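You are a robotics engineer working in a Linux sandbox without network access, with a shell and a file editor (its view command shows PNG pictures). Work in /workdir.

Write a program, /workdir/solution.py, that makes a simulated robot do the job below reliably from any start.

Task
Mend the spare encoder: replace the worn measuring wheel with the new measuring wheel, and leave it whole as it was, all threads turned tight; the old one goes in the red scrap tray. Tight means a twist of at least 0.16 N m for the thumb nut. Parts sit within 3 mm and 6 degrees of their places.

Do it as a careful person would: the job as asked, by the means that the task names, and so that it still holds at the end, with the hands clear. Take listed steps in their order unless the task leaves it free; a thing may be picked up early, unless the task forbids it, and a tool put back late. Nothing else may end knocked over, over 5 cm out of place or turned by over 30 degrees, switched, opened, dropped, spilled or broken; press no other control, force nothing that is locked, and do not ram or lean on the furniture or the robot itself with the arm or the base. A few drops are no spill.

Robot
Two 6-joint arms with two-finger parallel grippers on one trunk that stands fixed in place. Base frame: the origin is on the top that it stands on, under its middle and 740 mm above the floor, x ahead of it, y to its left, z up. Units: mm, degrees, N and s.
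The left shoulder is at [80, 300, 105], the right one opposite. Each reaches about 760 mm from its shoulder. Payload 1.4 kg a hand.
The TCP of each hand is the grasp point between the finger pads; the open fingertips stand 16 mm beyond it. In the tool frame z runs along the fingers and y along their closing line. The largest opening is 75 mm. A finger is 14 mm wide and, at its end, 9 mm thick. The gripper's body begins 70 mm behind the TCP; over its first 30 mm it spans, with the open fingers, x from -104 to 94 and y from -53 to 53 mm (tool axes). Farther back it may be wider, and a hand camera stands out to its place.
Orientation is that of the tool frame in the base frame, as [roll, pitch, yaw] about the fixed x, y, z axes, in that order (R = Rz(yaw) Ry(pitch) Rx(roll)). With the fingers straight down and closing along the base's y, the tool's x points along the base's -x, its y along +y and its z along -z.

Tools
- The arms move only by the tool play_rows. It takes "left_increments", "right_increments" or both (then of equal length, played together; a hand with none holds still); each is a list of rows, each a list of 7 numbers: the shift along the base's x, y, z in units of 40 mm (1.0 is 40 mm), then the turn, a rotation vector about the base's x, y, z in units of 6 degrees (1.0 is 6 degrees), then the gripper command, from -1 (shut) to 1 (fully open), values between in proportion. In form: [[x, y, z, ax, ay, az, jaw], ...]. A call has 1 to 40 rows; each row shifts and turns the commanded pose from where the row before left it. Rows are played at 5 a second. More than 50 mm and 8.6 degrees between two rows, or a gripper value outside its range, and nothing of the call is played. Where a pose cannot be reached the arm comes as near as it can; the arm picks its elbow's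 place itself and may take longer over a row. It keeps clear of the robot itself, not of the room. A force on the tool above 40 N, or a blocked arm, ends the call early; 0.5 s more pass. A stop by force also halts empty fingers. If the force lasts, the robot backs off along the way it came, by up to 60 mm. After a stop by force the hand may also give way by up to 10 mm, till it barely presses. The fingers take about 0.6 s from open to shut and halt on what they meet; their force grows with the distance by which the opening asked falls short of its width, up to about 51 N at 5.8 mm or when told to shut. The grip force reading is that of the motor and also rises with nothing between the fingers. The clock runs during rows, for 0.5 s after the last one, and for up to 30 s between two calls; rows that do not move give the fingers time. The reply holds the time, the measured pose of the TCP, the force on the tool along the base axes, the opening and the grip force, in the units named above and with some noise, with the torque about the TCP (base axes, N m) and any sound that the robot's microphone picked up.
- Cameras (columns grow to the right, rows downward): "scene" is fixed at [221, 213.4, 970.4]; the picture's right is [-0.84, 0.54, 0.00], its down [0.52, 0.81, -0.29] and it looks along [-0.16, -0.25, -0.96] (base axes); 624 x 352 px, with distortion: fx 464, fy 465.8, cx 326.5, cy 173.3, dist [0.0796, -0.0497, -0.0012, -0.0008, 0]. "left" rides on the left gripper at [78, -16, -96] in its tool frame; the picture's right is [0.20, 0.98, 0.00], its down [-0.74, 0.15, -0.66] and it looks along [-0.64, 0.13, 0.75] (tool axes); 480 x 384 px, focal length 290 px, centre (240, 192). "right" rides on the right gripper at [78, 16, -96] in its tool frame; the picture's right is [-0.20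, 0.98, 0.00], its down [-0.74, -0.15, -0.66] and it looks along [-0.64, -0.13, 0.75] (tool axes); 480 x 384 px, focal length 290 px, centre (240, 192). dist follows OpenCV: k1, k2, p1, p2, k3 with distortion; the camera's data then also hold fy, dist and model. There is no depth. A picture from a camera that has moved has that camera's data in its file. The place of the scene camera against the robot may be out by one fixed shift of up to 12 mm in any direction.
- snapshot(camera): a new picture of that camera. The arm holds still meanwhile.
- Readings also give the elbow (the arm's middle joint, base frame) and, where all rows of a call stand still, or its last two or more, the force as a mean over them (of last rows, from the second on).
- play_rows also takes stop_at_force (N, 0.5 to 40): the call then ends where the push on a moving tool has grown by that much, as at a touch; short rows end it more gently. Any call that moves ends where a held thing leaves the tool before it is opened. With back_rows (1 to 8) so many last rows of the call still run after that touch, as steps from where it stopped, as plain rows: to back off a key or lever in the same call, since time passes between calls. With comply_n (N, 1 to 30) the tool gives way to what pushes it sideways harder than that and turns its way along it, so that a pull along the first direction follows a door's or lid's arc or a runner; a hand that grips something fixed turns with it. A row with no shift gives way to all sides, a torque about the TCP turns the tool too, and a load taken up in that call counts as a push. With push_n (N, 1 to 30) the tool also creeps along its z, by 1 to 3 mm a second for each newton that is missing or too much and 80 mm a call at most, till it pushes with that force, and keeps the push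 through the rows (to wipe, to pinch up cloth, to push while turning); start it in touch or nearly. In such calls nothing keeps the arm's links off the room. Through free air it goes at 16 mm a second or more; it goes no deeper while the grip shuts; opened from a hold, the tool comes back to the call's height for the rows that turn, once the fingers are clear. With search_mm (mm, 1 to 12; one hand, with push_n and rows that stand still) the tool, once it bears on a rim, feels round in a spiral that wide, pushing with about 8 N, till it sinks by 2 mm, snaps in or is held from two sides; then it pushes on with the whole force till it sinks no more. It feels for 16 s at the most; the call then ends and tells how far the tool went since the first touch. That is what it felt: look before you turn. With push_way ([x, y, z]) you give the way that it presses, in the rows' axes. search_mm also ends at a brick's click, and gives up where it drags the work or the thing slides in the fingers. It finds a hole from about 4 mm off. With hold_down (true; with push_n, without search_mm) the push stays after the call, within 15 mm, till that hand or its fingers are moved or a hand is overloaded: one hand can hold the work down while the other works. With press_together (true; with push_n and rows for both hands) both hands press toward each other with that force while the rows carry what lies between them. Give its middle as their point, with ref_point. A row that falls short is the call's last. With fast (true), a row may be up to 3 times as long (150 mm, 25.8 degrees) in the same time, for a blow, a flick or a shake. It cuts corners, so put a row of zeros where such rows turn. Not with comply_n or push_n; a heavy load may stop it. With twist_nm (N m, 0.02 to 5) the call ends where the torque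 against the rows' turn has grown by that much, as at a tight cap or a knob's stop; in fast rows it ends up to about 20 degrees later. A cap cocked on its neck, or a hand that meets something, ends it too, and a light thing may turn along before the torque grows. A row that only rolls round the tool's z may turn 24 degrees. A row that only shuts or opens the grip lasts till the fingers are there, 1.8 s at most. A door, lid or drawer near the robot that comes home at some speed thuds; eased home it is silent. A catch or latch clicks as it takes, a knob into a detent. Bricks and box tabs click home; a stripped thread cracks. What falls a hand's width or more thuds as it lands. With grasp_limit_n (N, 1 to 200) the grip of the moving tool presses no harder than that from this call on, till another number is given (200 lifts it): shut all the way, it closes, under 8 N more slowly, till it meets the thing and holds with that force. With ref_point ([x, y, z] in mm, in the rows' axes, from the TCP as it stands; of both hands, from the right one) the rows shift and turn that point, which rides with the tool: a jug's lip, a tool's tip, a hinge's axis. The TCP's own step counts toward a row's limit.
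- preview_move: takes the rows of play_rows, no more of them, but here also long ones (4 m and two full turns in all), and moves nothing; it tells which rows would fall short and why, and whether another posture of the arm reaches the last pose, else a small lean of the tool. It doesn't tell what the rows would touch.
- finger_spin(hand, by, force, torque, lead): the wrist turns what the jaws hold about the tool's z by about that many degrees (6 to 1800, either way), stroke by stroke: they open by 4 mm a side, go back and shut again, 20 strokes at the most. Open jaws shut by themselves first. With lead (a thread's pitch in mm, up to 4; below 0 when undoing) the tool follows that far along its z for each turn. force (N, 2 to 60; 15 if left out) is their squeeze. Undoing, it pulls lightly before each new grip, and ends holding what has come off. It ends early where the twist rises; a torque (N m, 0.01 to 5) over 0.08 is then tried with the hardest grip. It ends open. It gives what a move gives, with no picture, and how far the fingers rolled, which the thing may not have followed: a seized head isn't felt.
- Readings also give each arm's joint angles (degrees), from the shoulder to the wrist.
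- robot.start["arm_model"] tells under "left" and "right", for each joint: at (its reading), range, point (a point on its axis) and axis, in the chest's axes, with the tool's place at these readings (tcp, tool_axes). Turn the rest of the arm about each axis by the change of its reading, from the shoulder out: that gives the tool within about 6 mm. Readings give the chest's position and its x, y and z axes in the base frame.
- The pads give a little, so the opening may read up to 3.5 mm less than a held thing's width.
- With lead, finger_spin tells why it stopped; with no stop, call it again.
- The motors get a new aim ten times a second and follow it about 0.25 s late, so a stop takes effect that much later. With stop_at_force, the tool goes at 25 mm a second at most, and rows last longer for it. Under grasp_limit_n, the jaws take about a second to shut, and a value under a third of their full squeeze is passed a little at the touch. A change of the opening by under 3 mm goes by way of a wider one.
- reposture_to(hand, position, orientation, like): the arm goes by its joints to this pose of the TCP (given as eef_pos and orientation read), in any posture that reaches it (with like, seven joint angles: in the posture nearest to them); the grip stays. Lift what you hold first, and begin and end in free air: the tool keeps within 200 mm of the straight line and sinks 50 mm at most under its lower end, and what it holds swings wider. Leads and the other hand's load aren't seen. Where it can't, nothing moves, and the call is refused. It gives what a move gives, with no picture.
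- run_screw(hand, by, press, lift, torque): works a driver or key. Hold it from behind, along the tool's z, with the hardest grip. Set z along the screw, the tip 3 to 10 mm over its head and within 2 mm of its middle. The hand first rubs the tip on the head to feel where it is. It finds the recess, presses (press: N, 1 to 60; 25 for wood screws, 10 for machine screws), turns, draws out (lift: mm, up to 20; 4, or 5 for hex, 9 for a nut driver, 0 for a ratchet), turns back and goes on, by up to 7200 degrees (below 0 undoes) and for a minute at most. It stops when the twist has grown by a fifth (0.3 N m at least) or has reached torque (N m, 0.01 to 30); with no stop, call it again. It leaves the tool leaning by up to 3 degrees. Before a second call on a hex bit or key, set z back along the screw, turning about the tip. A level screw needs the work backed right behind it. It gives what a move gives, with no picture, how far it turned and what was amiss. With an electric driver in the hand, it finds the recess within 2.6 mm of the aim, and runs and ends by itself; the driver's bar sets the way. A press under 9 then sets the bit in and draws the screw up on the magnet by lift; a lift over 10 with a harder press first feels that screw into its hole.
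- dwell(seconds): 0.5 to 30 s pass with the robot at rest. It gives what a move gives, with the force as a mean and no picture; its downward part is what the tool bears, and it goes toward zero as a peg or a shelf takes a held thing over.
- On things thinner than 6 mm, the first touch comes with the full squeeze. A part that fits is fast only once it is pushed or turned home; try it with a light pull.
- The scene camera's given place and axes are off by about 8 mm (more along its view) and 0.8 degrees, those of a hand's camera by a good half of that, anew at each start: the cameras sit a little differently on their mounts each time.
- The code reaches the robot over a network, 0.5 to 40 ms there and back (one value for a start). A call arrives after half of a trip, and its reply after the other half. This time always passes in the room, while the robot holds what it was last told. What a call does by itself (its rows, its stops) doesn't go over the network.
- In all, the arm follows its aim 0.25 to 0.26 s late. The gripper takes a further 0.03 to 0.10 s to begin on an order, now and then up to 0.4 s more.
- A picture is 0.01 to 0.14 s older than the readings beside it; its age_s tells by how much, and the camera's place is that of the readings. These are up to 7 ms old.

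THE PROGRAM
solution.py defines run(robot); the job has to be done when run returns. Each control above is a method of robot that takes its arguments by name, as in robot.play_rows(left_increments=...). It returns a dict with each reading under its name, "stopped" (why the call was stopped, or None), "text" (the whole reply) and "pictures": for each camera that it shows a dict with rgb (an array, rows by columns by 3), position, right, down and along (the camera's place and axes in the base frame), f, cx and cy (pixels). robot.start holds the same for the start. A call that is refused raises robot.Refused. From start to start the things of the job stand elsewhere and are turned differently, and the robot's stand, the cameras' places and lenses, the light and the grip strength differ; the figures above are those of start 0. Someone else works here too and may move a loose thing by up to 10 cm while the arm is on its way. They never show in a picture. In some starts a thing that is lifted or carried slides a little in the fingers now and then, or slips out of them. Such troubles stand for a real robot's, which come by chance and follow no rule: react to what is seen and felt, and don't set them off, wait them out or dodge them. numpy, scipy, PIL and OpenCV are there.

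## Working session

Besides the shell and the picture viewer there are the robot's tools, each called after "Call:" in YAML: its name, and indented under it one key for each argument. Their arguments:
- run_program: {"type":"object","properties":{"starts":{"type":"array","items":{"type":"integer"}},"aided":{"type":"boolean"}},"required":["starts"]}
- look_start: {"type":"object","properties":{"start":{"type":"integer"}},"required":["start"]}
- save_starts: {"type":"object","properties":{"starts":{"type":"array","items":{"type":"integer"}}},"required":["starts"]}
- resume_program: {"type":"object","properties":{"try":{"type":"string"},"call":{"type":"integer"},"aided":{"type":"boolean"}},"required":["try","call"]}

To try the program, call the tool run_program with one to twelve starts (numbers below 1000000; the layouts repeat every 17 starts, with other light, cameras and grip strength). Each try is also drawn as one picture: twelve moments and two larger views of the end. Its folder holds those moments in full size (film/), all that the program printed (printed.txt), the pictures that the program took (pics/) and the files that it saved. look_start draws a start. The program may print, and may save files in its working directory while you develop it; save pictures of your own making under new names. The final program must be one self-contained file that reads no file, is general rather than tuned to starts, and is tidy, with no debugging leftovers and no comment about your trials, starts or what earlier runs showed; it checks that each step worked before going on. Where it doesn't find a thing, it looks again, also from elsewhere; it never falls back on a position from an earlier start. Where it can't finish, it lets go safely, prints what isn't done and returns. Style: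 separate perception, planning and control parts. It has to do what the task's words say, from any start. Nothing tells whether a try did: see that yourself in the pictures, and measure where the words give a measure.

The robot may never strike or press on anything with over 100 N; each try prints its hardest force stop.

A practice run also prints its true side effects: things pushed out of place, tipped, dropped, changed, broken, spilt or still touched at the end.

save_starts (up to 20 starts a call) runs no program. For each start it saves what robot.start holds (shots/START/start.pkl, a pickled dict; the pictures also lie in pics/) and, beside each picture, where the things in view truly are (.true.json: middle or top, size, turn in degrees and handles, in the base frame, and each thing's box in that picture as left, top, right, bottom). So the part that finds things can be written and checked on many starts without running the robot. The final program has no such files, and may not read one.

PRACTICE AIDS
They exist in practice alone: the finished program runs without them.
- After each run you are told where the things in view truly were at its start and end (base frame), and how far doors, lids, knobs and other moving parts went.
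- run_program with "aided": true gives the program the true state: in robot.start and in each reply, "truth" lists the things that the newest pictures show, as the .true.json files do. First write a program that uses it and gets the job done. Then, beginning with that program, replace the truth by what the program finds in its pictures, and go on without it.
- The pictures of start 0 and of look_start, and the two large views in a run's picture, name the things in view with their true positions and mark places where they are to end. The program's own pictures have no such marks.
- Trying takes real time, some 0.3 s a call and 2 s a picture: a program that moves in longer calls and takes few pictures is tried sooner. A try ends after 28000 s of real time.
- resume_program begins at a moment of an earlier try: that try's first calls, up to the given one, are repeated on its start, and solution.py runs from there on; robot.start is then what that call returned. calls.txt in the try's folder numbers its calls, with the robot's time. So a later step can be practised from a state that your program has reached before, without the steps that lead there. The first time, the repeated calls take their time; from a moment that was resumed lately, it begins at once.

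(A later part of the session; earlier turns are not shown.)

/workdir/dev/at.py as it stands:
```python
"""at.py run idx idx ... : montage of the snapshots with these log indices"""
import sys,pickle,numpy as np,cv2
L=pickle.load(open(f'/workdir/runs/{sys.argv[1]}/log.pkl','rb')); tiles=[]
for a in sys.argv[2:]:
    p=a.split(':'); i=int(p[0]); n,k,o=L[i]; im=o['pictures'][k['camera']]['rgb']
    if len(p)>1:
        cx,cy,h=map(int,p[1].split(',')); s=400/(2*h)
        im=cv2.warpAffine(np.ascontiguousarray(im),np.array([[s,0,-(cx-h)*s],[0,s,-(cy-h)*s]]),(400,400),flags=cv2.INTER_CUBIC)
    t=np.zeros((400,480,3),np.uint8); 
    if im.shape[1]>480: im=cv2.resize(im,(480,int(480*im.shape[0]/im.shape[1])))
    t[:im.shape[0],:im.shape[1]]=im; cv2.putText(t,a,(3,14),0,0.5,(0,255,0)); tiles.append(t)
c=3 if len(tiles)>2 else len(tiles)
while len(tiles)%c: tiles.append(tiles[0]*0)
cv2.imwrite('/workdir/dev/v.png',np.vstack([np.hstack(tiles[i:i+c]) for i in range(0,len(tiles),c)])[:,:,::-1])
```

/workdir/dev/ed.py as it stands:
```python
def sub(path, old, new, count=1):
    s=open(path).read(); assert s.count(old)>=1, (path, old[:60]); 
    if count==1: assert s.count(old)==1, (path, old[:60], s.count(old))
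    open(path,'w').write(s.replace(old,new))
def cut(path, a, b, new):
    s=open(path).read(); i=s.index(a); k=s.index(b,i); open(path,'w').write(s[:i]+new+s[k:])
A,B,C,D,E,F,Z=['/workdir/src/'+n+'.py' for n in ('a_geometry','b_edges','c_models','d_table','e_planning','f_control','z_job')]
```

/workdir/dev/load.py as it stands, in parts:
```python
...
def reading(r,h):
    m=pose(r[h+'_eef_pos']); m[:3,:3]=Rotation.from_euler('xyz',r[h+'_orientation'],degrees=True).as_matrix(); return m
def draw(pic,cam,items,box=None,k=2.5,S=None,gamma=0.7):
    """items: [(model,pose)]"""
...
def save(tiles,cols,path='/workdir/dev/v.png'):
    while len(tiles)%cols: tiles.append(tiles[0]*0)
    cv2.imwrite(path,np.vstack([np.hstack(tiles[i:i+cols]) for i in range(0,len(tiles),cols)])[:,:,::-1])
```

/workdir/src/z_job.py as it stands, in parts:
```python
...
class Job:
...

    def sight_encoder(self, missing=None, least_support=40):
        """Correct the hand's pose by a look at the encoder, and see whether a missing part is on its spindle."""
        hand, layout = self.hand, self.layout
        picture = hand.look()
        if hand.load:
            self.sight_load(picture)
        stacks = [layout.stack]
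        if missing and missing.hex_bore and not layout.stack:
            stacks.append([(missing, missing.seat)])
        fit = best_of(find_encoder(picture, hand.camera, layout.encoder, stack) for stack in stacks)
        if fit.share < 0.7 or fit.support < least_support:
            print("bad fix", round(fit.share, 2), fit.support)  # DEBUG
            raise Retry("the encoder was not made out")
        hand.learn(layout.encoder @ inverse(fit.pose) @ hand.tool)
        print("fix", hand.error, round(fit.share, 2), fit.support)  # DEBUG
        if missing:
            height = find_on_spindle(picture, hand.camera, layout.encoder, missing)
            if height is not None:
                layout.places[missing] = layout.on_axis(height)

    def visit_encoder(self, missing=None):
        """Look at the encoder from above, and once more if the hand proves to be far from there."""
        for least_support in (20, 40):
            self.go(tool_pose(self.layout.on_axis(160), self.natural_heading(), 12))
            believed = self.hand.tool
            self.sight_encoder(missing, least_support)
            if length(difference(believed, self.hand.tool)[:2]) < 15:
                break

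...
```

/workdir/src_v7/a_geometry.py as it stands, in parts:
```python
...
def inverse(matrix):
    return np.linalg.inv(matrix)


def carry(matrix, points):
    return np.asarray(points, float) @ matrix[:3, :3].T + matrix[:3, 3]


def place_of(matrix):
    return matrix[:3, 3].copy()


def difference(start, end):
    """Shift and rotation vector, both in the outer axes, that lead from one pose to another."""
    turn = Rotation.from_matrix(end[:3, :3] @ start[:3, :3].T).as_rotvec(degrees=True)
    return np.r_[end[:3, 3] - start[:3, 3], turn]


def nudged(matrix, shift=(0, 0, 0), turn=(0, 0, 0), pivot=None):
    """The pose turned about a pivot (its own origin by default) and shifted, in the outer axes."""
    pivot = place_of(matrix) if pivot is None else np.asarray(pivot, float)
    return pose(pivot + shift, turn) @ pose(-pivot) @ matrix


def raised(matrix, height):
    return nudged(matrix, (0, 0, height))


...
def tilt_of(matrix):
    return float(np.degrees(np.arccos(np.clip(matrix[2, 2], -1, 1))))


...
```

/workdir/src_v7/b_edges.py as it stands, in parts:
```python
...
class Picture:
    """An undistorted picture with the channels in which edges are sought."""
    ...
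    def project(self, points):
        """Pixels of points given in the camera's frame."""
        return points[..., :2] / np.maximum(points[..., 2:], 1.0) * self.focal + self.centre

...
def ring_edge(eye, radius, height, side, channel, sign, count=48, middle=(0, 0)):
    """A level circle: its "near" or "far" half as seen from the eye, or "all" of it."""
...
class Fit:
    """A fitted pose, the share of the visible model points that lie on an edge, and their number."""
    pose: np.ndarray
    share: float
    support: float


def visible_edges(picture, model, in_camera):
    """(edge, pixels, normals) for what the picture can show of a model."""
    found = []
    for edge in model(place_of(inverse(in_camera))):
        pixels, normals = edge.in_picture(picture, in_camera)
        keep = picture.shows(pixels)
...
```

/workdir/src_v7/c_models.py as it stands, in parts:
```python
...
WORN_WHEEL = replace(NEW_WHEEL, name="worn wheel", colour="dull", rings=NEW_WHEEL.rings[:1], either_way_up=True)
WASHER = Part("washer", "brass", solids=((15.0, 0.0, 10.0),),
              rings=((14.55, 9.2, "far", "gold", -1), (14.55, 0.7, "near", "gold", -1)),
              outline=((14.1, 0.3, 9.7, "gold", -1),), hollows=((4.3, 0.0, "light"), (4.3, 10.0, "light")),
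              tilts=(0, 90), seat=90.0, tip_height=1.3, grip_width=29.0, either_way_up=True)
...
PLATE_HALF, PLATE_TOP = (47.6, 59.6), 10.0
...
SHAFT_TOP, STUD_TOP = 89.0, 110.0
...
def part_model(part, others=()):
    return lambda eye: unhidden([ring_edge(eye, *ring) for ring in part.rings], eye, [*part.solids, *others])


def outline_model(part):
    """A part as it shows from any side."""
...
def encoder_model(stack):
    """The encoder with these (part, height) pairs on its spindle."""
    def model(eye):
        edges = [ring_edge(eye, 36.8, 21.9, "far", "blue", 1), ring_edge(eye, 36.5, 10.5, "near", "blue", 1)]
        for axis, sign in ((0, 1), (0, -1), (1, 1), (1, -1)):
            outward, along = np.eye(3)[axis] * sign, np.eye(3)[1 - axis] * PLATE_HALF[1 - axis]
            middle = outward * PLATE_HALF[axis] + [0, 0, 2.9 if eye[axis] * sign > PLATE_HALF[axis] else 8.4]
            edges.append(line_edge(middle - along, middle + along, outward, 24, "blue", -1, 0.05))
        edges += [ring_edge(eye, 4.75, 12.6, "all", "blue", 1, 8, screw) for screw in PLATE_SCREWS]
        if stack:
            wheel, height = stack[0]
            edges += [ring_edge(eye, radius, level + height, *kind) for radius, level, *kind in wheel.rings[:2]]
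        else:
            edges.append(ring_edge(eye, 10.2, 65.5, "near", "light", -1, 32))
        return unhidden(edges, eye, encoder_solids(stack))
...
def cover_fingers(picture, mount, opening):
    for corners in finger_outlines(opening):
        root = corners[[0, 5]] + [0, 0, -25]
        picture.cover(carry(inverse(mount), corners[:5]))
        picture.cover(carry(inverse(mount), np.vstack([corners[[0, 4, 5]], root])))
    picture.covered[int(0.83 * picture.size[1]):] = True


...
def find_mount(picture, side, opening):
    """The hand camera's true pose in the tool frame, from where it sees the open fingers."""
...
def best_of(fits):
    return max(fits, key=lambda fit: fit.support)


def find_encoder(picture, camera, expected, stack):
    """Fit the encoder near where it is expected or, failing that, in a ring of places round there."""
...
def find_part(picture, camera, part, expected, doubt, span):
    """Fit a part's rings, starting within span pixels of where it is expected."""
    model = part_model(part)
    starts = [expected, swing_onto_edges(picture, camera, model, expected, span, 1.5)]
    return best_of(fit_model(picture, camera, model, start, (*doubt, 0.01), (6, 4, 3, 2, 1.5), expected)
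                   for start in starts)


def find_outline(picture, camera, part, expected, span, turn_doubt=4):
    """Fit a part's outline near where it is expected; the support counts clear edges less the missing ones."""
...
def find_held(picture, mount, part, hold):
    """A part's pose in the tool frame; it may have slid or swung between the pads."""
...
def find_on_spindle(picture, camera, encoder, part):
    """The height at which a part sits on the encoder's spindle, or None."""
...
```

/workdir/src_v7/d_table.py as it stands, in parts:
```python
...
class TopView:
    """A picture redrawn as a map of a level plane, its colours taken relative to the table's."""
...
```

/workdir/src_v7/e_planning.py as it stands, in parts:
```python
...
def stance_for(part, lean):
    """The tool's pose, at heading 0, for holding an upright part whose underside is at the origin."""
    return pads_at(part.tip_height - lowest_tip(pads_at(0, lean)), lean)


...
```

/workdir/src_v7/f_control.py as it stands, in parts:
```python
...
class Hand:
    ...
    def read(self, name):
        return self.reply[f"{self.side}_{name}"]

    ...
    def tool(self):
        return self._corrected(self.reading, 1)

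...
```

```bash
cd /workdir && sed -n '/^150 /,/^185 /p' runs/042_start380/trace.txt | cut -c1-330; python3 dev/at.py 042_start380 167 172 177
```

```text
150 look<sight_encoder<visit_encoder<reach_for_seate right new m [122, 191, 12] y-83 t0; clamp [286, -45, 5] y143 t180; thumb [208, 140, 11] y-3 t0; worn  [130, 30, 78] y-90 t0
## fix [-23.1   7.8  -2.8   1.7   0.3   1.8] 0.99 75
151 reach_for_seated<lift_off<take<scrap<persist t307.5 r d[  9.4 -12.  -19.2  -5.4   0.9 -20.3] p[135.3, 21.8, 146.0] o[-179.4, 7.7, -121.0] F[0.5, 2.1, 3.6] Mz0.08 w40.2 g0.1 
152 _steer<lower<reach_for_seated<lift_off<take<scra t308.2 r d[  1.5  -1.9 -12.   -0.8   0.1  -0.5] p[136.3, 17.4, 133.1] o[-179.0, 6.3, -121.5] F[-0.6, 0.8, 1.5] Mz0.05 w40.2 g0.1 
153 _steer<lower<reach_for_seated<lift_off<take<scra t308.9 r d[  0.8   1.1 -12.    0.2  -0.2  -0.1] p[137.8, 18.6, 121.9] o[-179.0, 6.5, -121.6] F[0.7, 3.5, 3.3] Mz0.08 w40.2 g0.1 
154 _steer<lower<reach_for_seated<lift_off<take<scra t309.7 r d[-0.3  0.3 -5.1  0.  -0.1 -0.1] p[137.1, 19.1, 117.3] o[-178.9, 6.6, -122.1] F[0.3, -0.1, 3.1] Mz0.05 w40.2 g0.1 
155 _steer<lower<reach_for_seated<lift_off<take<scra t310.4 r d[ 0.2 -0.  -0.5  0.  -0.   0.3] p[137.5, 18.9, 116.1] o[-179.0, 6.6, -122.1] F[0.1, 0.6, 1.8] Mz0.01 w40.2 g0.1 
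156 look<sight_encoder<reach_for_seated<lift_off<tak right new m [122, 191, 12] y-83 t0; clamp [286, -45, 5] y143 t180; thumb [208, 140, 11] y-3 t0; worn  [130, 30, 78] y-90 t0
## fix [-23.9   6.8  -2.9   1.8   0.6   1.9] 0.96 118
157 _steer<lower<lower_round<reach_for_seated<lift_o t311.4 r d[ 0.5  0.8 -6.  -0.  -0.3  0.2] p[139.0, 19.8, 110.2] o[-178.4, 6.9, -122.0] F[-1.0, -0.2, 2.6] Mz0.0 w40.2 g0.1 
158 _steer<lower<lower_round<reach_for_seated<lift_o t312.4 r d[-0.5  0.1 -6.  -0.   0.2  0.2] p[139.1, 20.2, 101.9] o[-178.4, 6.6, -122.0] F[-3.0, -5.7, -2.3] Mz-0.08 w40.2 g0.0 
159 _steer<lower<lower_round<reach_for_seated<lift_o t313.1 r d[-0.6 -0.2 -3.1  0.2  0.   0.2] p[138.6, 20.4, 98.0] o[-178.4, 6.8, -121.9] F[0.9, 3.0, 3.1] Mz-0.02 w40.2 g0.1 
## miss [-0.4 -0.4  0.8  0.1  0.2  0.2] 0.0
160 grip<grasp<lift_off<take<scrap<persist t314.2 r d[0. 0. 0. 0. 0. 0.] p[138.1, 20.8, 98.1] o[-178.8, 6.7, -121.8] F[-0.2, 0.2, 1.5] Mz-0.06 w20.6 g57.2 
161 rise<lift_clear<lift_off<take<scrap<persist t317.1 r d[ 0.  0. 61.  0.  0.  0.] p[137.6, 19.3, 152.1] o[-178.9, 6.6, -121.7] F[1.6, 4.8, 3.5] Mz0.05 w0.0 g43.4 stopped in row 11 (right hand): the held thing left the tool; the commanded pose is now the measured one
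## Setback: the worn wheel slipped out of the fingers.
162 grip<withdraw<free_hand<persist t318.2 r d[0. 0. 0. 0. 0. 0.] p[137.6, 18.6, 150.3] o[-178.8, 6.4, -121.7] F[-0.1, 0.6, 0.4] Mz-0.02 w16.3 g0.1 
163 preview<route<go_to_rest<use<locate<persist every row is in reach
164 travel<travel<go_to_rest<use<locate<persist t322.6 r d[ 177.2 -325.3  -23.1   -1.5    9.4  -60.5] p[316.8, -306.1, 129.9] o[-178.7, -2.4, 177.5] F[-1.2, 0.4, 0.1] Mz-0.01 w16.3 g0.1 
165 preview<route<go<visit_encoder<locate<persist every row is in reach
166 travel<travel<go<visit_encoder<locate<persist t326.2 l d[-178.4 -265.5   38.8   -2.3  -10.8  -60.2] p[119.4, 18.4, 167.6] o[-176.3, 15.8, 120.7] F[0.0, 2.3, -1.1] Mz-0.02 w16.0 g0.2 
167 look<sight_encoder<visit_encoder<locate<persist left new m [122, 191, 12] y-83 t0; clamp [286, -45, 5] y143 t180; thumb [208, 140, 11] y-3 t0; worn  [131, 29, 98] y-75 t7
## bad fix 0.51 44
## Setback: the encoder was not made out.
168 preview<route<go_to_rest<persist every row is in reach
169 travel<travel<go_to_rest<persist t333.4 l d[178.4 265.5 -38.8   1.6  11.8  60.2] p[297.2, 284.6, 129.2] o[-177.5, 4.4, -179.4] F[-3.1, -0.7, -1.9] Mz0.06 w16.0 g0.1 
170 preview<route<go<visit_encoder<locate<persist every row is in reach
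171 travel<travel<go<visit_encoder<locate<persist t337.2 l d[-178.4 -265.5   38.8   -2.6  -12.1  -90.2] p[120.9, 18.9, 168.9] o[-178.6, 17.2, 90.8] F[0.9, 0.6, -0.9] Mz0.05 w16.0 g0.1 
172 look<sight_encoder<visit_encoder<locate<persist left new m [122, 191, 12] y-83 t0; clamp [286, -45, 5] y143 t180; thumb [208, 140, 11] y-3 t0; worn  [131, 29, 98] y-75 t7
## bad fix 0.64 50
## Setback: the encoder was not made out.
173 preview<route<go_to_rest<persist every row is in reach
174 travel<travel<go_to_rest<persist t344.7 l d[178.4 265.5 -38.8   1.8  13.6  90.2] p[296.9, 283.8, 128.8] o[-177.4, 4.3, 180.0] F[-3.9, -1.6, -2.7] Mz-0.04 w16.0 g0.0 
175 preview<route<go<visit_encoder<locate<persist every row is in reach
176 travel<travel<go<visit_encoder<locate<persist t348.4 l d[-178.4 -265.5   38.8   -2.6  -11.4  -75.2] p[119.6, 19.5, 167.7] o[-177.6, 17.0, 106.0] F[-0.2, 3.6, -3.7] Mz0.04 w16.0 g0.0 
177 look<sight_encoder<visit_encoder<locate<persist left new m [122, 191, 12] y-83 t0; clamp [286, -45, 5] y143 t180; thumb [208, 140, 11] y-3 t0; worn  [131, 29, 98] y-75 t7
## bad fix 0.63 53
## Setback: the encoder was not made out.
178 preview<route<go_to_rest<persist every row is in reach
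179 travel<travel<go_to_rest<persist t356.0 l d[178.4 265.5 -38.8   1.3  12.8  75.2] p[296.0, 284.1, 128.2] o[-177.7, 4.5, -179.7] F[-3.0, -0.2, -1.8] Mz-0.01 w16.0 g0.1 
180 preview<route<go<visit_encoder<locate<persist every row is in reach
181 travel<travel<go<visit_encoder<locate<persist t359.6 l d[-178.4 -265.5   38.8   -2.2  -10.7  -60.3] p[119.4, 19.3, 167.7] o[-176.3, 15.8, 120.7] F[0.0, 1.2, -1.3] Mz-0.03 w16.0 g0.0 
182 look<sight_encoder<visit_encoder<locate<persist left new m [122, 191, 12] y-83 t0; clamp [286, -45, 5] y143 t180; thumb [208, 140, 11] y-3 t0; worn  [131, 29, 98] y-75 t7
## bad fix 0.52 45
## Setback: the encoder was not made out.
183 preview<route<go_to_rest<persist every row is in reach
184 travel<travel<go_to_rest<persist t367.2 l d[178.4 265.5 -38.8   1.6  11.8  60.2] p[295.5, 283.2, 127.9] o[-177.5, 4.3, -179.5] F[-3.1, -0.2, -2.6] Mz0.01 w16.0 g0.1 
185 preview<route<go<visit_encoder<locate<persist every row is in reach
```

View /workdir/dev/v.png

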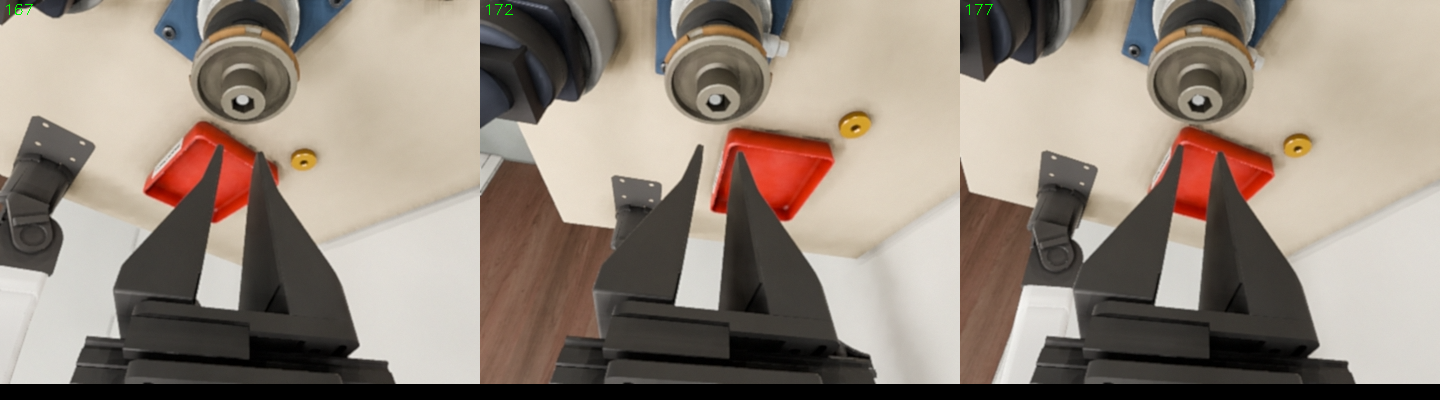

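```bash
cd /workdir && grep -n "^## encoder\|^## fix\|^## mount" runs/042_start380/trace.txt | head -30; cat > dev/t70.py <<'EOF'
exec(open('/workdir/dev/load.py').read())
L=pickle.load(open('/workdir/runs/042_start380/log.pkl','rb'))
st=L[0][2]
mount=find_mount(Picture(st['pictures']['left']),'left',75.0).pose
def state(i):
    j=i
    while 'left_eef_pos' not in L[j][2]: j-=1
    return L[j][2]
print(L[167][2]['truth'])
EOF
python3 dev/t70.py
```

```text
2:## mount 1.0 [-0.2  0.7 -4.5 -0.1  0.1 -0.1]
3:## mount 0.987012987012987 [-3.6 -2.1  0.7  0.5  0.2 -0.4]
6:## encoder [115.  28.   0.] [-13.  -3.   0.]
12:## fix [-2.3  7.8 -3.8  3.9 -1.7 -0.1] 0.93 84
16:## fix [-1.5  7.9 -5.   3.9 -1.8 -0.2] 0.96 76
21:## fix [ 0.4  6.4 -2.6  3.6 -1.7 -1.1] 0.88 105
159:## fix [-1.4  7.7 -5.2  3.6 -1.9 -0.4] 0.96 78
164:## fix [-3.   6.6 -2.2  3.8 -1.9 -1. ] 0.96 120
181:## fix [-2.6  7.9 -5.4  3.8 -1.8 -0.5] 0.97 89
190:## fix [-23.1   7.8  -2.8   1.7   0.3   1.8] 0.99 75
197:## fix [-23.9   6.8  -2.9   1.8   0.6   1.9] 0.96 118
[{'name': 'new measuring wheel', 'centre': [122.0, 191.0, 12.0], 'size': [64.0, 64.0, 24.0], 'yaw': -83.0, 'tilt': 0, 'foot_top_z': [0.0, 24.0]}, {'name': 'clamp washer', 'centre': [286.0, -45.0, 5.0], 'size': [30.0, 30.0, 10.0], 'yaw': 143.0, 'tilt': 180, 'foot_top_z': [0.0, 10.0]}, {'name': 'thumb nut', 'centre': [208.0, 140.0, 11.0], 'size': [34.0, 34.0, 21.0], 'yaw': -3.0, 'tilt': 0, 'foot_top_z': [0.0, 21.0]}, {'name': 'worn measuring wheel', 'centre': [131.0, 29.0, 98.0], 'size': [64.0, 64.0, 24.0], 'yaw': -75.0, 'tilt': 7, 'foot_top_z': [81.0, 115.0]}, {'name': 'red scrap tray', 'top': [222.0, -146.0, 4.0], 'size': [134.0, 114.0], 'yaw': -88.0}, {'name': 'scrap tray', 'centre': [222.0, -146.0, 14.0], 'size': [140.0, 120.0, 28.0], 'yaw': -88.0, 'tilt':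 0, 'foot_top_z': [0.0, 28.0]}]
```

```bash
cd /workdir && cat > dev/e70.py <<'EOF'
exec(open('/workdir/dev/ed.py').read())
sub(C,'''        if stack:
            wheel, height = stack[0]
            edges += [ring_edge(eye, radius, level + height, *kind) for radius, level, *kind in wheel.rings[:2]]
''','''        if stack and stack[0][1] < stack[0][0].seat + 3:      # a wheel above its seat may be cocked
            wheel, height = stack[0]
            edges += [ring_edge(eye, radius, level + height, *kind) for radius, level, *kind in wheel.rings[:2]]
''')
EOF
python3 dev/e70.py; cat > dev/t70.py <<'EOF'
exec(open('/workdir/dev/load.py').read())
L=pickle.load(open('/workdir/runs/042_start380/log.pkl','rb'))
st=L[0][2]
mount=find_mount(Picture(st['pictures']['left']),'left',75.0).pose
def state(i):
    j=i
    while 'left_eef_pos' not in L[j][2]: j-=1
    return L[j][2]
import re
first=Picture(st['pictures']['scene'])
plate=TopView(first,first.stated_pose,PLATE_TOP).plate(); print(plate)
err=np.array([-2.6,7.9,-5.4,3.8,-1.8,-0.5]); tiles=[]
for i in (167,172,177):
    s=state(i); tool=nudged(reading(s,'left'),err[:3],err[3:])
    p=Picture(L[i][2]['pictures']['left']); cover_fingers(p,mount,s['left_grip_width'])
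    for stack in ([],[(WORN_WHEEL,66.)],[(WORN_WHEEL,76.)],[(WORN_WHEEL,86.)],[(WORN_WHEEL,100.)]):
        f=find_encoder(p,tool@mount,plate,stack)
        t=plate@inverse(f.pose)@tool
        print(i,[h for _,h in stack],round(f.share,2),f.support,difference(reading(s,'left'),t))
        if stack and stack[0][1]==86: good=t
    cam=good@mount
    h=find_on_spindle(p,cam,plate,WORN_WHEEL); print(h)
    g=find_part(p,cam,WORN_WHEEL,raised(plate,86),(2,2,5,5,5),10); print('part',g.share,g.support,place_of(g.pose)-place_of(plate),tilt_of(g.pose))
    g2=find_outline(p,cam,WORN_WHEEL,raised(plate,86),10); print('outline',g2.share,g2.support,place_of(g2.pose)-place_of(plate),tilt_of(g2.pose))
    tiles.append(draw(p,cam,[(encoder_model([(WORN_WHEEL,86.)]),plate),(part_model(WORN_WHEEL),g.pose),(outline_model(WORN_WHEEL),g2.pose)],(240,100,130),S=500))
save(tiles,3)
EOF
python3 dev/t70.py
```

```text
[[  1.   0.   0. 115.]
 [  0.   1.   0.  28.]
 [  0.   0.   1.   0.]
 [  0.   0.   0.   1.]]
167 [] 0.58 42 [ 0.95  5.1  -6.61  4.33 -0.75 -0.9 ]
167 [66.0] 0.57 51 [ -8.11  13.75 -24.03   0.24  -5.42  -2.81]
167 [76.0] 0.93 37 [-2.29  7.64 -6.57  3.46 -1.92 -0.71]
167 [86.0] 0.93 40 [-3.09  8.43 -6.73  3.16 -2.24 -0.73]
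167 [100.0] 0.91 40 [-3.09  8.45 -6.73  3.15 -2.24 -0.73]
spindle worn wheel [ 0.12 -0.36 17.77  0.44  0.45  0.  ] 0.79 38
83.77460200365502
part 0.7291666666666666 35 [-0.57  0.39 85.02] 2.1323140089888057
outline 0.7632520275748779 78.75284468772925 [-0.3   0.18 85.07] 6.577516924415277
172 [] 0.43 36 [-0.88  2.86 -6.99  5.05 -1.48 -0.74]
172 [66.0] 0.65 51 [ -7.56  14.12 -25.29  -0.38  -5.95  -2.52]
172 [76.0] 0.9 26 [-2.71  7.9  -7.09  3.42 -2.17 -0.66]
172 [86.0] 0.87 27 [-3.48  7.01 -7.64  3.97 -2.45 -0.97]
172 [100.0] 0.84 27 [-3.34  6.26 -7.77  4.27 -2.4  -1.03]
spindle worn wheel [-0.56 -0.52 17.69  0.57  0.35  0.  ] 0.77 37
83.68539270762378
part 1.0 48 [-0.57 -1.11 83.73] 5.8800741943938455
outline 0.7737072145011356 81.95134810869644 [-0.7  -0.45 84.35] 6.709962412283054
177 [] 0.53 42 [ 0.    4.65 -6.59  4.47 -1.32 -0.61]
177 [66.0] 0.63 53 [ -7.48  14.06 -25.23  -0.64  -6.32  -7.01]
177 [76.0] 0.97 34 [-2.66  8.52 -6.63  3.16 -2.29 -0.38]
177 [86.0] 0.95 35 [-3.09  9.19 -6.8   2.9  -2.46 -0.39]
177 [100.0] 0.9 36 [-2.91  8.86 -6.75  3.03 -2.39 -0.37]
spindle worn wheel [-0.17 -0.02 17.62  0.15  0.33  0.  ] 0.75 36
83.6175904776107
part 1.0 48 [-0.24 -0.06 84.46] 5.184010443487327
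outline 0.7563932497253183 77.58685245330412 [-0.54  0.54 85.06] 5.888525903082997
```

View /workdir/dev/v.png

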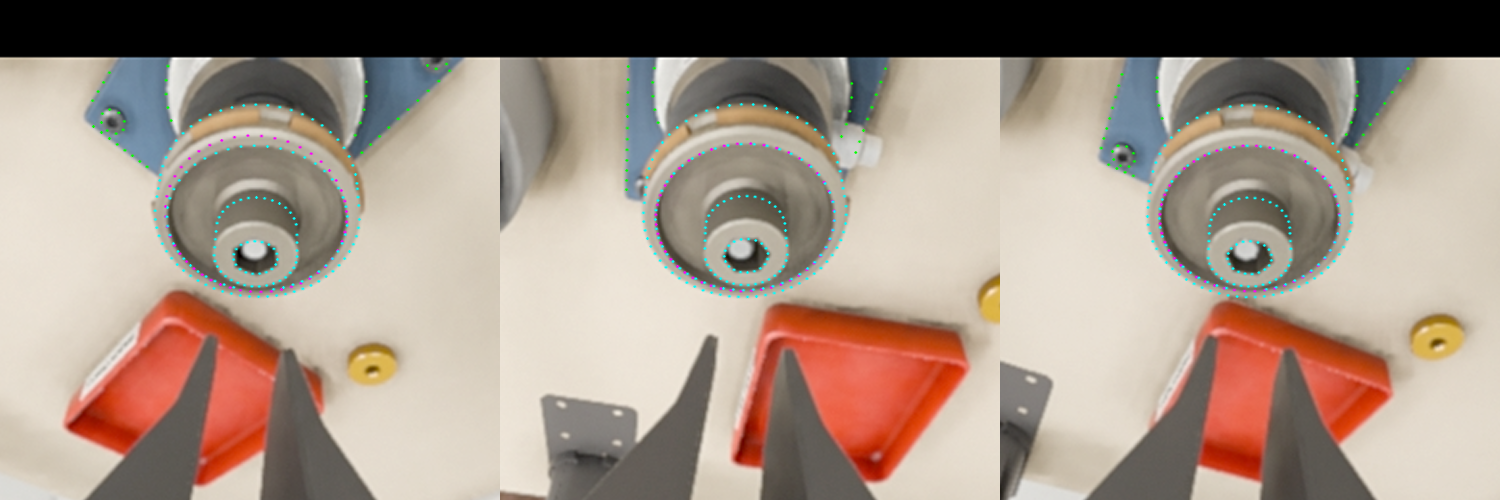

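```bash
cd /workdir && cat > dev/e71.py <<'EOF'
exec(open('/workdir/dev/ed.py').read())
sub(B,'''    share: float
    support: float

''','''    share: float
    support: float

    @property
    def majority(self):
        """By how many the points on an edge outnumber the others."""
        return self.support * (2 - 1 / max(self.share, 0.01))

''')
sub(Z,'missing=None, least_support=40):','missing=None, least_majority=20):')
sub(Z,'''            stacks.append([(missing, missing.seat)])
        fit = best_of(find_encoder(picture, hand.camera, layout.encoder, stack) for stack in stacks)
        if fit.share < 0.7 or fit.support < least_support:
''','''            stacks += [[(missing, height)] for height in (missing.seat, SHAFT_TOP - 3)]
        fit = max((find_encoder(picture, hand.camera, layout.encoder, stack) for stack in stacks),
                  key=lambda fit: fit.majority)
        if fit.share < 0.7 or fit.majority < least_majority:
''')
sub(Z,'for least_support in (20, 40):','for least_majority in (12, 20):')
sub(Z,'self.sight_encoder(missing, least_support)','self.sight_encoder(missing, least_majority)')
EOF
python3 dev/e71.py; sed -n '/^315 /,/^365 /p' runs/042_start385/trace.txt | cut -c1-300
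```

```text
315 rise<take_from_table<take<fit<persist t425.2 l d[ 0.   0.  21.7  0.   0.   0. ] p[268.6, 15.4, 33.9] o[-177.5, -2.6, 125.6] F[-1.9, 3.2, -2.7] Mz0.02 w26.8 g56.1 
316 rise<take_from_table<take<fit<persist t425.9 l d[0.  0.  4.9 0.  0.  0. ] p[268.4, 14.9, 37.7] o[-177.5, -2.7, 125.6] F[-0.5, 2.0, -2.1] Mz-0.01 w26.8 g56.2 
317 rise<take_from_table<take<fit<persist t426.6 l d[0.  0.  1.1 0.  0.  0. ] p[268.5, 14.6, 38.9] o[-177.5, -2.6, 125.6] F[-1.1, 1.9, -3.4] Mz-0.05 w26.8 g56.5 
318 look<take_from_table<take<fit<persist left new m [130, 30, 78] y-89 t0; clamp [267, 9, 24] y-78 t1; thumb [259, 88, 11] y-6 t0; worn  [223, -138, 16] y-105 t0
## held washer 0.93 28 [ 0.6  0.5 18.4] [-0.8 -0.5]
319 preview<route<go<bring_over_stud<_off<slide_on<f every row is in reach
320 travel<travel<go<bring_over_stud<_off<slide_on<f t429.2 l d[-137.    22.4   96.7   -2.4   -0.7  -22.2] p[133.8, 36.0, 140.1] o[-177.1, -0.1, 103.8] F[2.7, -5.4, 2.0] Mz-0.09 w26.8 g55.7 
321 look<sight_encoder<bring_over_stud<_off<slide_on left new m [130, 30, 78] y-89 t0; clamp [130, 27, 125] y-100 t1; thumb [259, 88, 11] y-6 t0; worn  [223, -138, 16] y-105 t0
## held washer 0.97 30 [ 0.2  0.4 18.9] [ 0.5 -0.1]
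## fix [-17.6 -19.9  -3.3  -0.8  -2.4  -1.1] 0.96 132
322 _steer<lower<bring_over_stud<_off<slide_on<fit<p t430.3 l d[-0.3  2.4 -2.9  1.3 -0.1 -0.1] p[133.0, 36.8, 138.6] o[-177.2, -0.4, 103.7] F[1.6, -2.2, 1.2] Mz-0.05 w26.8 g55.6 
323 _steer<lower<bring_over_stud<_off<slide_on<fit<p t431.1 l d[ 0.2  1.8 -2.   1.  -0.1  0. ] p[132.7, 38.1, 138.5] o[-177.2, -0.7, 103.7] F[0.0, 0.1, 0.6] Mz-0.05 w26.8 g55.9 
324 _steer<lower<bring_over_stud<_off<slide_on<fit<p t431.8 l d[ 0.5  0.9 -2.   0.8 -0.2  0. ] p[133.1, 39.8, 136.5] o[-177.5, -1.7, 103.7] F[-0.6, 3.1, -1.2] Mz-0.01 w26.8 g56.0 
325 look<sight_encoder<bring_over_stud<_off<slide_on left new m [130, 30, 78] y-89 t0; clamp [129, 31, 121] y-100 t0; thumb [259, 88, 11] y-6 t0; worn  [223, -138, 16] y-105 t0
## held washer 0.9 27 [ 0.1  0.6 18.6] [ 3.  -0.6]
## fix [-18.1 -20.6  -3.1  -1.2  -2.4  -1.1] 0.94 132
## miss [ 0.8 -0.4  0.2  2.9  0.8  0. ]
326 _steer<settle<bring_over_stud<_off<slide_on<fit< t432.9 l d[ 0.7 -0.3  0.1  2.3  0.7 -0.1] p[132.9, 41.6, 133.5] o[-177.5, -4.4, 103.7] F[-0.9, 5.2, -3.1] Mz-0.04 w26.8 g55.6 
327 _steer<settle<bring_over_stud<_off<slide_on<fit< t433.6 l d[ 0.8 -1.8  2.5  0.2  0.2 -0.1] p[134.4, 39.7, 137.4] o[-177.5, -4.7, 103.8] F[-3.4, 7.1, -5.0] Mz0.06 w26.8 g56.3 
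328 _steer<settle<_off<slide_on<fit<persist t434.4 l d[ 1.8 -0.4 -0.6 -0.1  0.2 -0.2] p[134.9, 39.3, 136.9] o[-177.4, -5.0, 103.5] F[-1.7, 4.0, -3.1] Mz0.06 w26.8 g56.3 
329 _steer<settle<_off<slide_on<fit<persist t435.1 l d[ 1.4 -0.1 -0.2 -0.3  0.   0.1] p[135.9, 38.9, 136.7] o[-177.4, -4.8, 103.5] F[-0.8, 2.4, -1.3] Mz0.04 w26.8 g55.9 
330 _steer<lower<slide_on<fit<persist t435.9 l d[ 0.4  0.1 -4.  -0.1  0.   0.1] p[137.7, 38.4, 134.7] o[-177.3, -4.5, 103.6] F[-0.6, -3.3, 2.7] Mz0.06 w26.8 g55.9 
331 _steer<lower<slide_on<fit<persist t436.6 l d[-0.5  0.4 -4.   0.1  0.  -0. ] p[137.5, 39.4, 130.7] o[-177.3, -4.8, 103.6] F[0.0, -2.3, 2.0] Mz0.0 w26.8 g56.0 
332 _steer<lower<slide_on<fit<persist t437.3 l d[-0.4 -0.1 -4.  -0.1 -0.  -0. ] p[136.4, 38.6, 130.5] o[-177.4, -4.4, 103.4] F[0.3, -0.7, 3.9] Mz-0.05 w26.8 g56.1 
333 _steer<lower<slide_on<fit<persist t438.1 l d[ 0.  0. -4.  0.  0.  0.] p[137.3, 39.2, 130.2] o[-177.3, -4.1, 103.6] F[1.5, -5.2, 9.6] Mz0.02 w26.8 g56.1 
## gap 18.5 [-0.7 -0.   6.5  0.5  0.1  0. ]
334 wiggle<slide_on<fit<persist t443.6 l d[-0.  -0.  -0.  -0.   0.2 -0.3] p[136.7, 39.3, 130.2] o[-177.4, -3.5, 102.4] F[1.5, -2.5, 7.4] Mz-0.12 w26.8 g56.2 
## gap 18.5 [-0.1 -0.1  6.5  1.   0.4  1.2]
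335 rise<lift_clear<slide_on<fit<persist t444.9 l d[ 0.   0.  18.4  0.   0.   0. ] p[136.8, 39.0, 138.2] o[-177.4, -4.2, 102.9] F[-0.5, 5.0, -3.3] Mz-0.05 w26.8 g56.0 
336 preview<route<go<bring_over_stud<_off<slide_on<f every row is in reach
337 travel<travel<go<bring_over_stud<_off<slide_on<f t446.1 l d[-4.5 -2.6  4.7 -1.   0.   0.5] p[134.3, 36.3, 141.5] o[-177.4, -3.6, 103.8] F[0.7, 2.4, -2.5] Mz-0.04 w26.8 g56.1 
338 look<sight_encoder<bring_over_stud<_off<slide_on left new m [130, 30, 78] y-89 t0; clamp [131, 28, 126] y-100 t2; thumb [259, 88, 11] y-6 t0; worn  [223, -138, 16] y-105 t0
## held washer 0.9 28 [ 0.   0.5 18.8] [ 3.5 -1. ]
## fix [-17.5 -20.8  -3.8  -1.1  -2.4  -1.1] 0.96 136
339 _steer<lower<bring_over_stud<_off<slide_on<fit<p t447.2 l d[-0.5  2.3 -4.   0.9  0.6 -0. ] p[133.2, 36.4, 141.5] o[-177.0, -3.8, 103.8] F[-0.4, 2.4, -1.1] Mz-0.04 w26.8 g56.2 
340 _steer<lower<bring_over_stud<_off<slide_on<fit<p t447.9 l d[ 0.3  2.3 -4.   0.8  0.3 -0. ] p[133.5, 39.4, 138.4] o[-176.9, -4.6, 104.0] F[-0.9, 3.5, -2.0] Mz0.02 w26.8 g56.3 
341 _steer<lower<bring_over_stud<_off<slide_on<fit<p t448.7 l d[ 0.1  0.2 -0.9  0.3  0.1 -0.2] p[132.7, 40.1, 137.4] o[-177.0, -4.8, 103.9] F[-0.4, -0.4, 1.7] Mz0.01 w26.8 g55.9 
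342 look<sight_encoder<bring_over_stud<_off<slide_on left new m [130, 30, 78] y-89 t0; clamp [128, 32, 122] y-100 t3; thumb [259, 88, 11] y-6 t0; worn  [223, -138, 16] y-105 t0
## held washer 0.87 27 [-0.3  0.6 19.4] [ 4.  -0.9]
## fix [-18.2 -20.6  -3.7  -1.1  -2.4  -1.2] 0.97 148
## miss [ 1.4 -0.7  0.7  0.8  0.2  0. ]
343 _steer<settle<bring_over_stud<_off<slide_on<fit< t449.8 l d[ 1.1 -0.5  0.5  0.6  0.2 -0. ] p[132.7, 41.5, 135.1] o[-176.9, -6.1, 103.7] F[-1.0, 4.3, -2.8] Mz0.03 w26.8 g55.8 
344 _steer<settle<bring_over_stud<_off<slide_on<fit< t450.5 l d[ 1.1 -1.7  2.4 -0.4 -0.1  0.1] p[133.9, 39.5, 137.5] o[-176.8, -5.7, 103.8] F[-0.8, -0.9, -0.6] Mz0.06 w26.8 g55.7 
345 _steer<lower<slide_on<fit<persist t451.2 l d[ 0.1 -0.  -4.  -0.  -0.1  0. ] p[133.8, 38.9, 136.7] o[-176.9, -5.6, 103.7] F[-0.9, 3.1, -0.9] Mz0.02 w26.8 g55.6 
346 _steer<lower<slide_on<fit<persist t452.0 l d[ 0.2  0.3 -4.   0.  -0.   0.1] p[133.7, 39.3, 133.0] o[-176.9, -5.7, 103.7] F[-0.4, -0.3, 1.1] Mz0.0 w26.8 g56.1 
347 _steer<lower<slide_on<fit<persist t452.7 l d[ 0.2  0.1 -4.  -0.  -0.   0.1] p[134.1, 39.1, 131.0] o[-176.9, -5.6, 103.7] F[-0.2, -2.5, 3.6] Mz-0.01 w26.8 g56.1 
348 _steer<lower<slide_on<fit<persist t453.4 l d[ 0.  0. -4.  0.  0.  0.] p[134.1, 38.6, 130.7] o[-176.9, -5.5, 103.8] F[2.0, -4.9, 7.6] Mz0.03 w26.8 g56.1 
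349 _steer<lower<slide_on<fit<persist t454.2 l d[ 0.  0. -4.  0.  0.  0.] p[134.0, 38.7, 130.4] o[-176.9, -4.9, 103.8] F[0.1, -5.8, 11.4] Mz0.01 w26.8 g56.3 
## gap 17.3 [0.1 0.7 7.7 0.7 0.1 0.1]
350 wiggle<slide_on<fit<persist t459.7 l d[ 0.   0.   0.  -0.   0.2 -0.3] p[134.4, 40.2, 130.2] o[-176.8, -4.4, 103.2] F[-0.1, -0.8, 7.4] Mz-0.11 w26.7 g56.2 
## gap 17.1 [-0.3 -0.8  7.9  1.2  0.1  0.7]
351 rise<lift_clear<slide_on<fit<persist t461.1 l d[ 0.   0.  22.7  0.   0.   0. ] p[135.0, 39.3, 140.1] o[-176.7, -5.6, 103.4] F[-1.5, 3.7, -1.7] Mz-0.08 w26.7 g56.1 
352 preview<route<go<bring_over_stud<_off<slide_on<f every row is in reach
353 travel<travel<go<bring_over_stud<_off<slide_on<f t462.2 l d[-2.4 -2.8  4.7 -1.4 -0.3  0.1] p[134.1, 37.4, 141.5] o[-176.7, -5.1, 103.6] F[-0.2, 1.8, -2.5] Mz-0.02 w26.7 g56.0 
354 look<sight_encoder<bring_over_stud<_off<slide_on left new m [130, 30, 78] y-89 t0; clamp [130, 29, 125] y-100 t4; thumb [259, 88, 11] y-6 t0; worn  [223, -138, 16] y-105 t0
## held washer 0.94 29 [-0.3  0.6 19.4] [ 4.4 -0.7]
## fix [-18.  -20.9  -4.1  -1.1  -2.5  -1.3] 0.97 142
355 _steer<lower<bring_over_stud<_off<slide_on<fit<p t463.3 l d[-0.2  1.6 -3.   0.7 -0.1 -0. ] p[134.2, 37.1, 141.4] o[-176.8, -5.0, 103.9] F[1.3, -5.2, 1.9] Mz-0.06 w26.7 g56.2 
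356 _steer<lower<bring_over_stud<_off<slide_on<fit<p t464.0 l d[-0.2  1.8 -2.9  0.8 -0.1 -0.2] p[133.2, 38.2, 140.6] o[-176.9, -5.4, 103.8] F[2.9, -3.4, 1.4] Mz-0.05 w26.7 g55.4 
357 _steer<lower<bring_over_stud<_off<slide_on<fit<p t464.8 l d[ 0.5  1.  -2.1  0.5 -0.1 -0.2] p[132.6, 39.9, 138.8] o[-177.0, -5.8, 103.8] F[0.8, -1.3, 1.4] Mz-0.04 w26.7 g56.3 
358 look<sight_encoder<bring_over_stud<_off<slide_on left new m [130, 30, 78] y-89 t0; clamp [128, 32, 123] y-100 t4; thumb [259, 88, 11] y-6 t0; worn  [223, -138, 16] y-105 t0
## held washer 0.87 27 [-0.4  0.6 19.6] [ 4.  -0.3]
## fix [-17.8 -20.6  -4.   -1.1  -2.3  -1.2] 0.97 147
## miss [ 0.9 -0.4 -0.2 -0.1 -0.7  0. ]
359 _steer<lower<slide_on<fit<persist t465.9 l d[ 0.5 -0.2 -4.  -0.  -0.4 -0. ] p[133.2, 40.4, 135.7] o[-177.5, -5.9, 103.8] F[3.1, -3.6, 3.2] Mz-0.05 w26.7 g56.0 
360 _steer<lower<slide_on<fit<persist t466.6 l d[ 0.2 -0.4 -4.  -0.1 -0.1  0. ] p[133.4, 40.1, 132.5] o[-177.5, -5.9, 103.8] F[1.2, -0.6, 0.7] Mz-0.03 w26.7 g56.1 
361 _steer<lower<slide_on<fit<persist t467.4 l d[ 0.1 -0.3 -4.  -0.1 -0.1  0. ] p[133.9, 39.6, 130.8] o[-177.6, -5.5, 103.9] F[2.0, -7.6, 6.6] Mz0.03 w26.7 g56.2 
362 _steer<lower<slide_on<fit<persist t468.1 l d[ 0.  0. -4.  0.  0.  0.] p[133.4, 39.4, 130.4] o[-177.5, -5.2, 103.8] F[3.1, -5.6, 9.0] Mz-0.04 w26.7 g55.2 
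363 _steer<lower<slide_on<fit<persist t468.8 l d[ 0.  0. -4.  0.  0.  0.] p[132.8, 39.4, 130.2] o[-177.6, -4.8, 103.8] F[2.6, -3.4, 9.5] Mz-0.08 w26.7 g56.1 
## gap 16.6 [0.7 0.1 8.4 0.8 0.1 0.1]
364 wiggle<slide_on<fit<persist t474.4 l d[ 0.  -0.  -0.  -0.   0.2 -0.3] p[133.5, 40.8, 130.2] o[-178.1, -4.4, 102.8] F[0.9, -2.1, 8.5] Mz-0.11 w26.7 g56.3 
## gap 16.6 [ 0.  -1.3  8.4  1.   0.7  1.1]
365 wiggle<slide_on<fit<persist t479.9 l d[ 0.  -0.  -0.  -0.   0.2 -0.3] p[133.0, 41.8, 130.1] o[-178.2, -4.3, 102.8] F[-0.1, 1.1, 7.5] Mz-0.09 w26.7 g55.9 
```

```bash
cd /workdir && cat > dev/t71.py <<'EOF'
exec(open('/workdir/dev/load.py').read())
L=pickle.load(open('/workdir/runs/042_start385/log.pkl','rb'))
st=L[0][2]
mount=find_mount(Picture(st['pictures']['left']),'left',75.0).pose
def state(i):
    j=i
    while 'left_eef_pos' not in L[j][2]: j-=1
    return L[j][2]
hold=inverse(stance_for(WASHER,0)); tiles=[]
print(hold)
for i in (318,321,325,338,342,358):
    s=state(i)
    p=Picture(L[i][2]['pictures']['left']); cover_fingers(p,mount,s['left_grip_width'])
    f=find_held(p,mount,WASHER,hold); hold=f.pose
    print(i,round(f.share,2),f.support,place_of(hold),hold[:2,2]*57.3, 'top',carry(hold,(0,0,10)))
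    px=p.project(carry(inverse(mount),carry(hold,(0,0,5))))
    tiles.append(draw(p,mount,[(part_model(WASHER),hold),(lambda eye:[ring_edge(eye,4.3,10,'all','light',1,16)],hold)],(px[0],px[1],50),S=500))
save(tiles,3)
EOF
python3 dev/t71.py
```

```text
[[-1.  -0.  -0.   0. ]
 [ 0.   1.   0.   0. ]
 [ 0.  -0.  -1.  17.3]
 [ 0.   0.   0.   1. ]]
318 0.93 28 [ 0.87  0.48 18.04] [-1.6 -0.5] top [0.59 0.39 8.05]
321 1.0 31 [ 0.41  0.36 18.68] [-0.11 -0.05] top [0.39 0.35 8.68]
325 0.9 27 [ 0.18  0.62 18.6 ] [ 2.58 -0.65] top [0.63 0.5  8.61]
338 0.9 28 [ 0.02  0.54 18.81] [ 3.17 -1.01] top [0.57 0.37 8.83]
342 0.87 27 [-0.31  0.66 19.49] [ 3.81 -0.96] top [0.35 0.49 9.52]
358 0.87 27 [-0.45  0.66 19.73] [ 3.77 -0.6 ] top [0.21 0.55 9.75]
```

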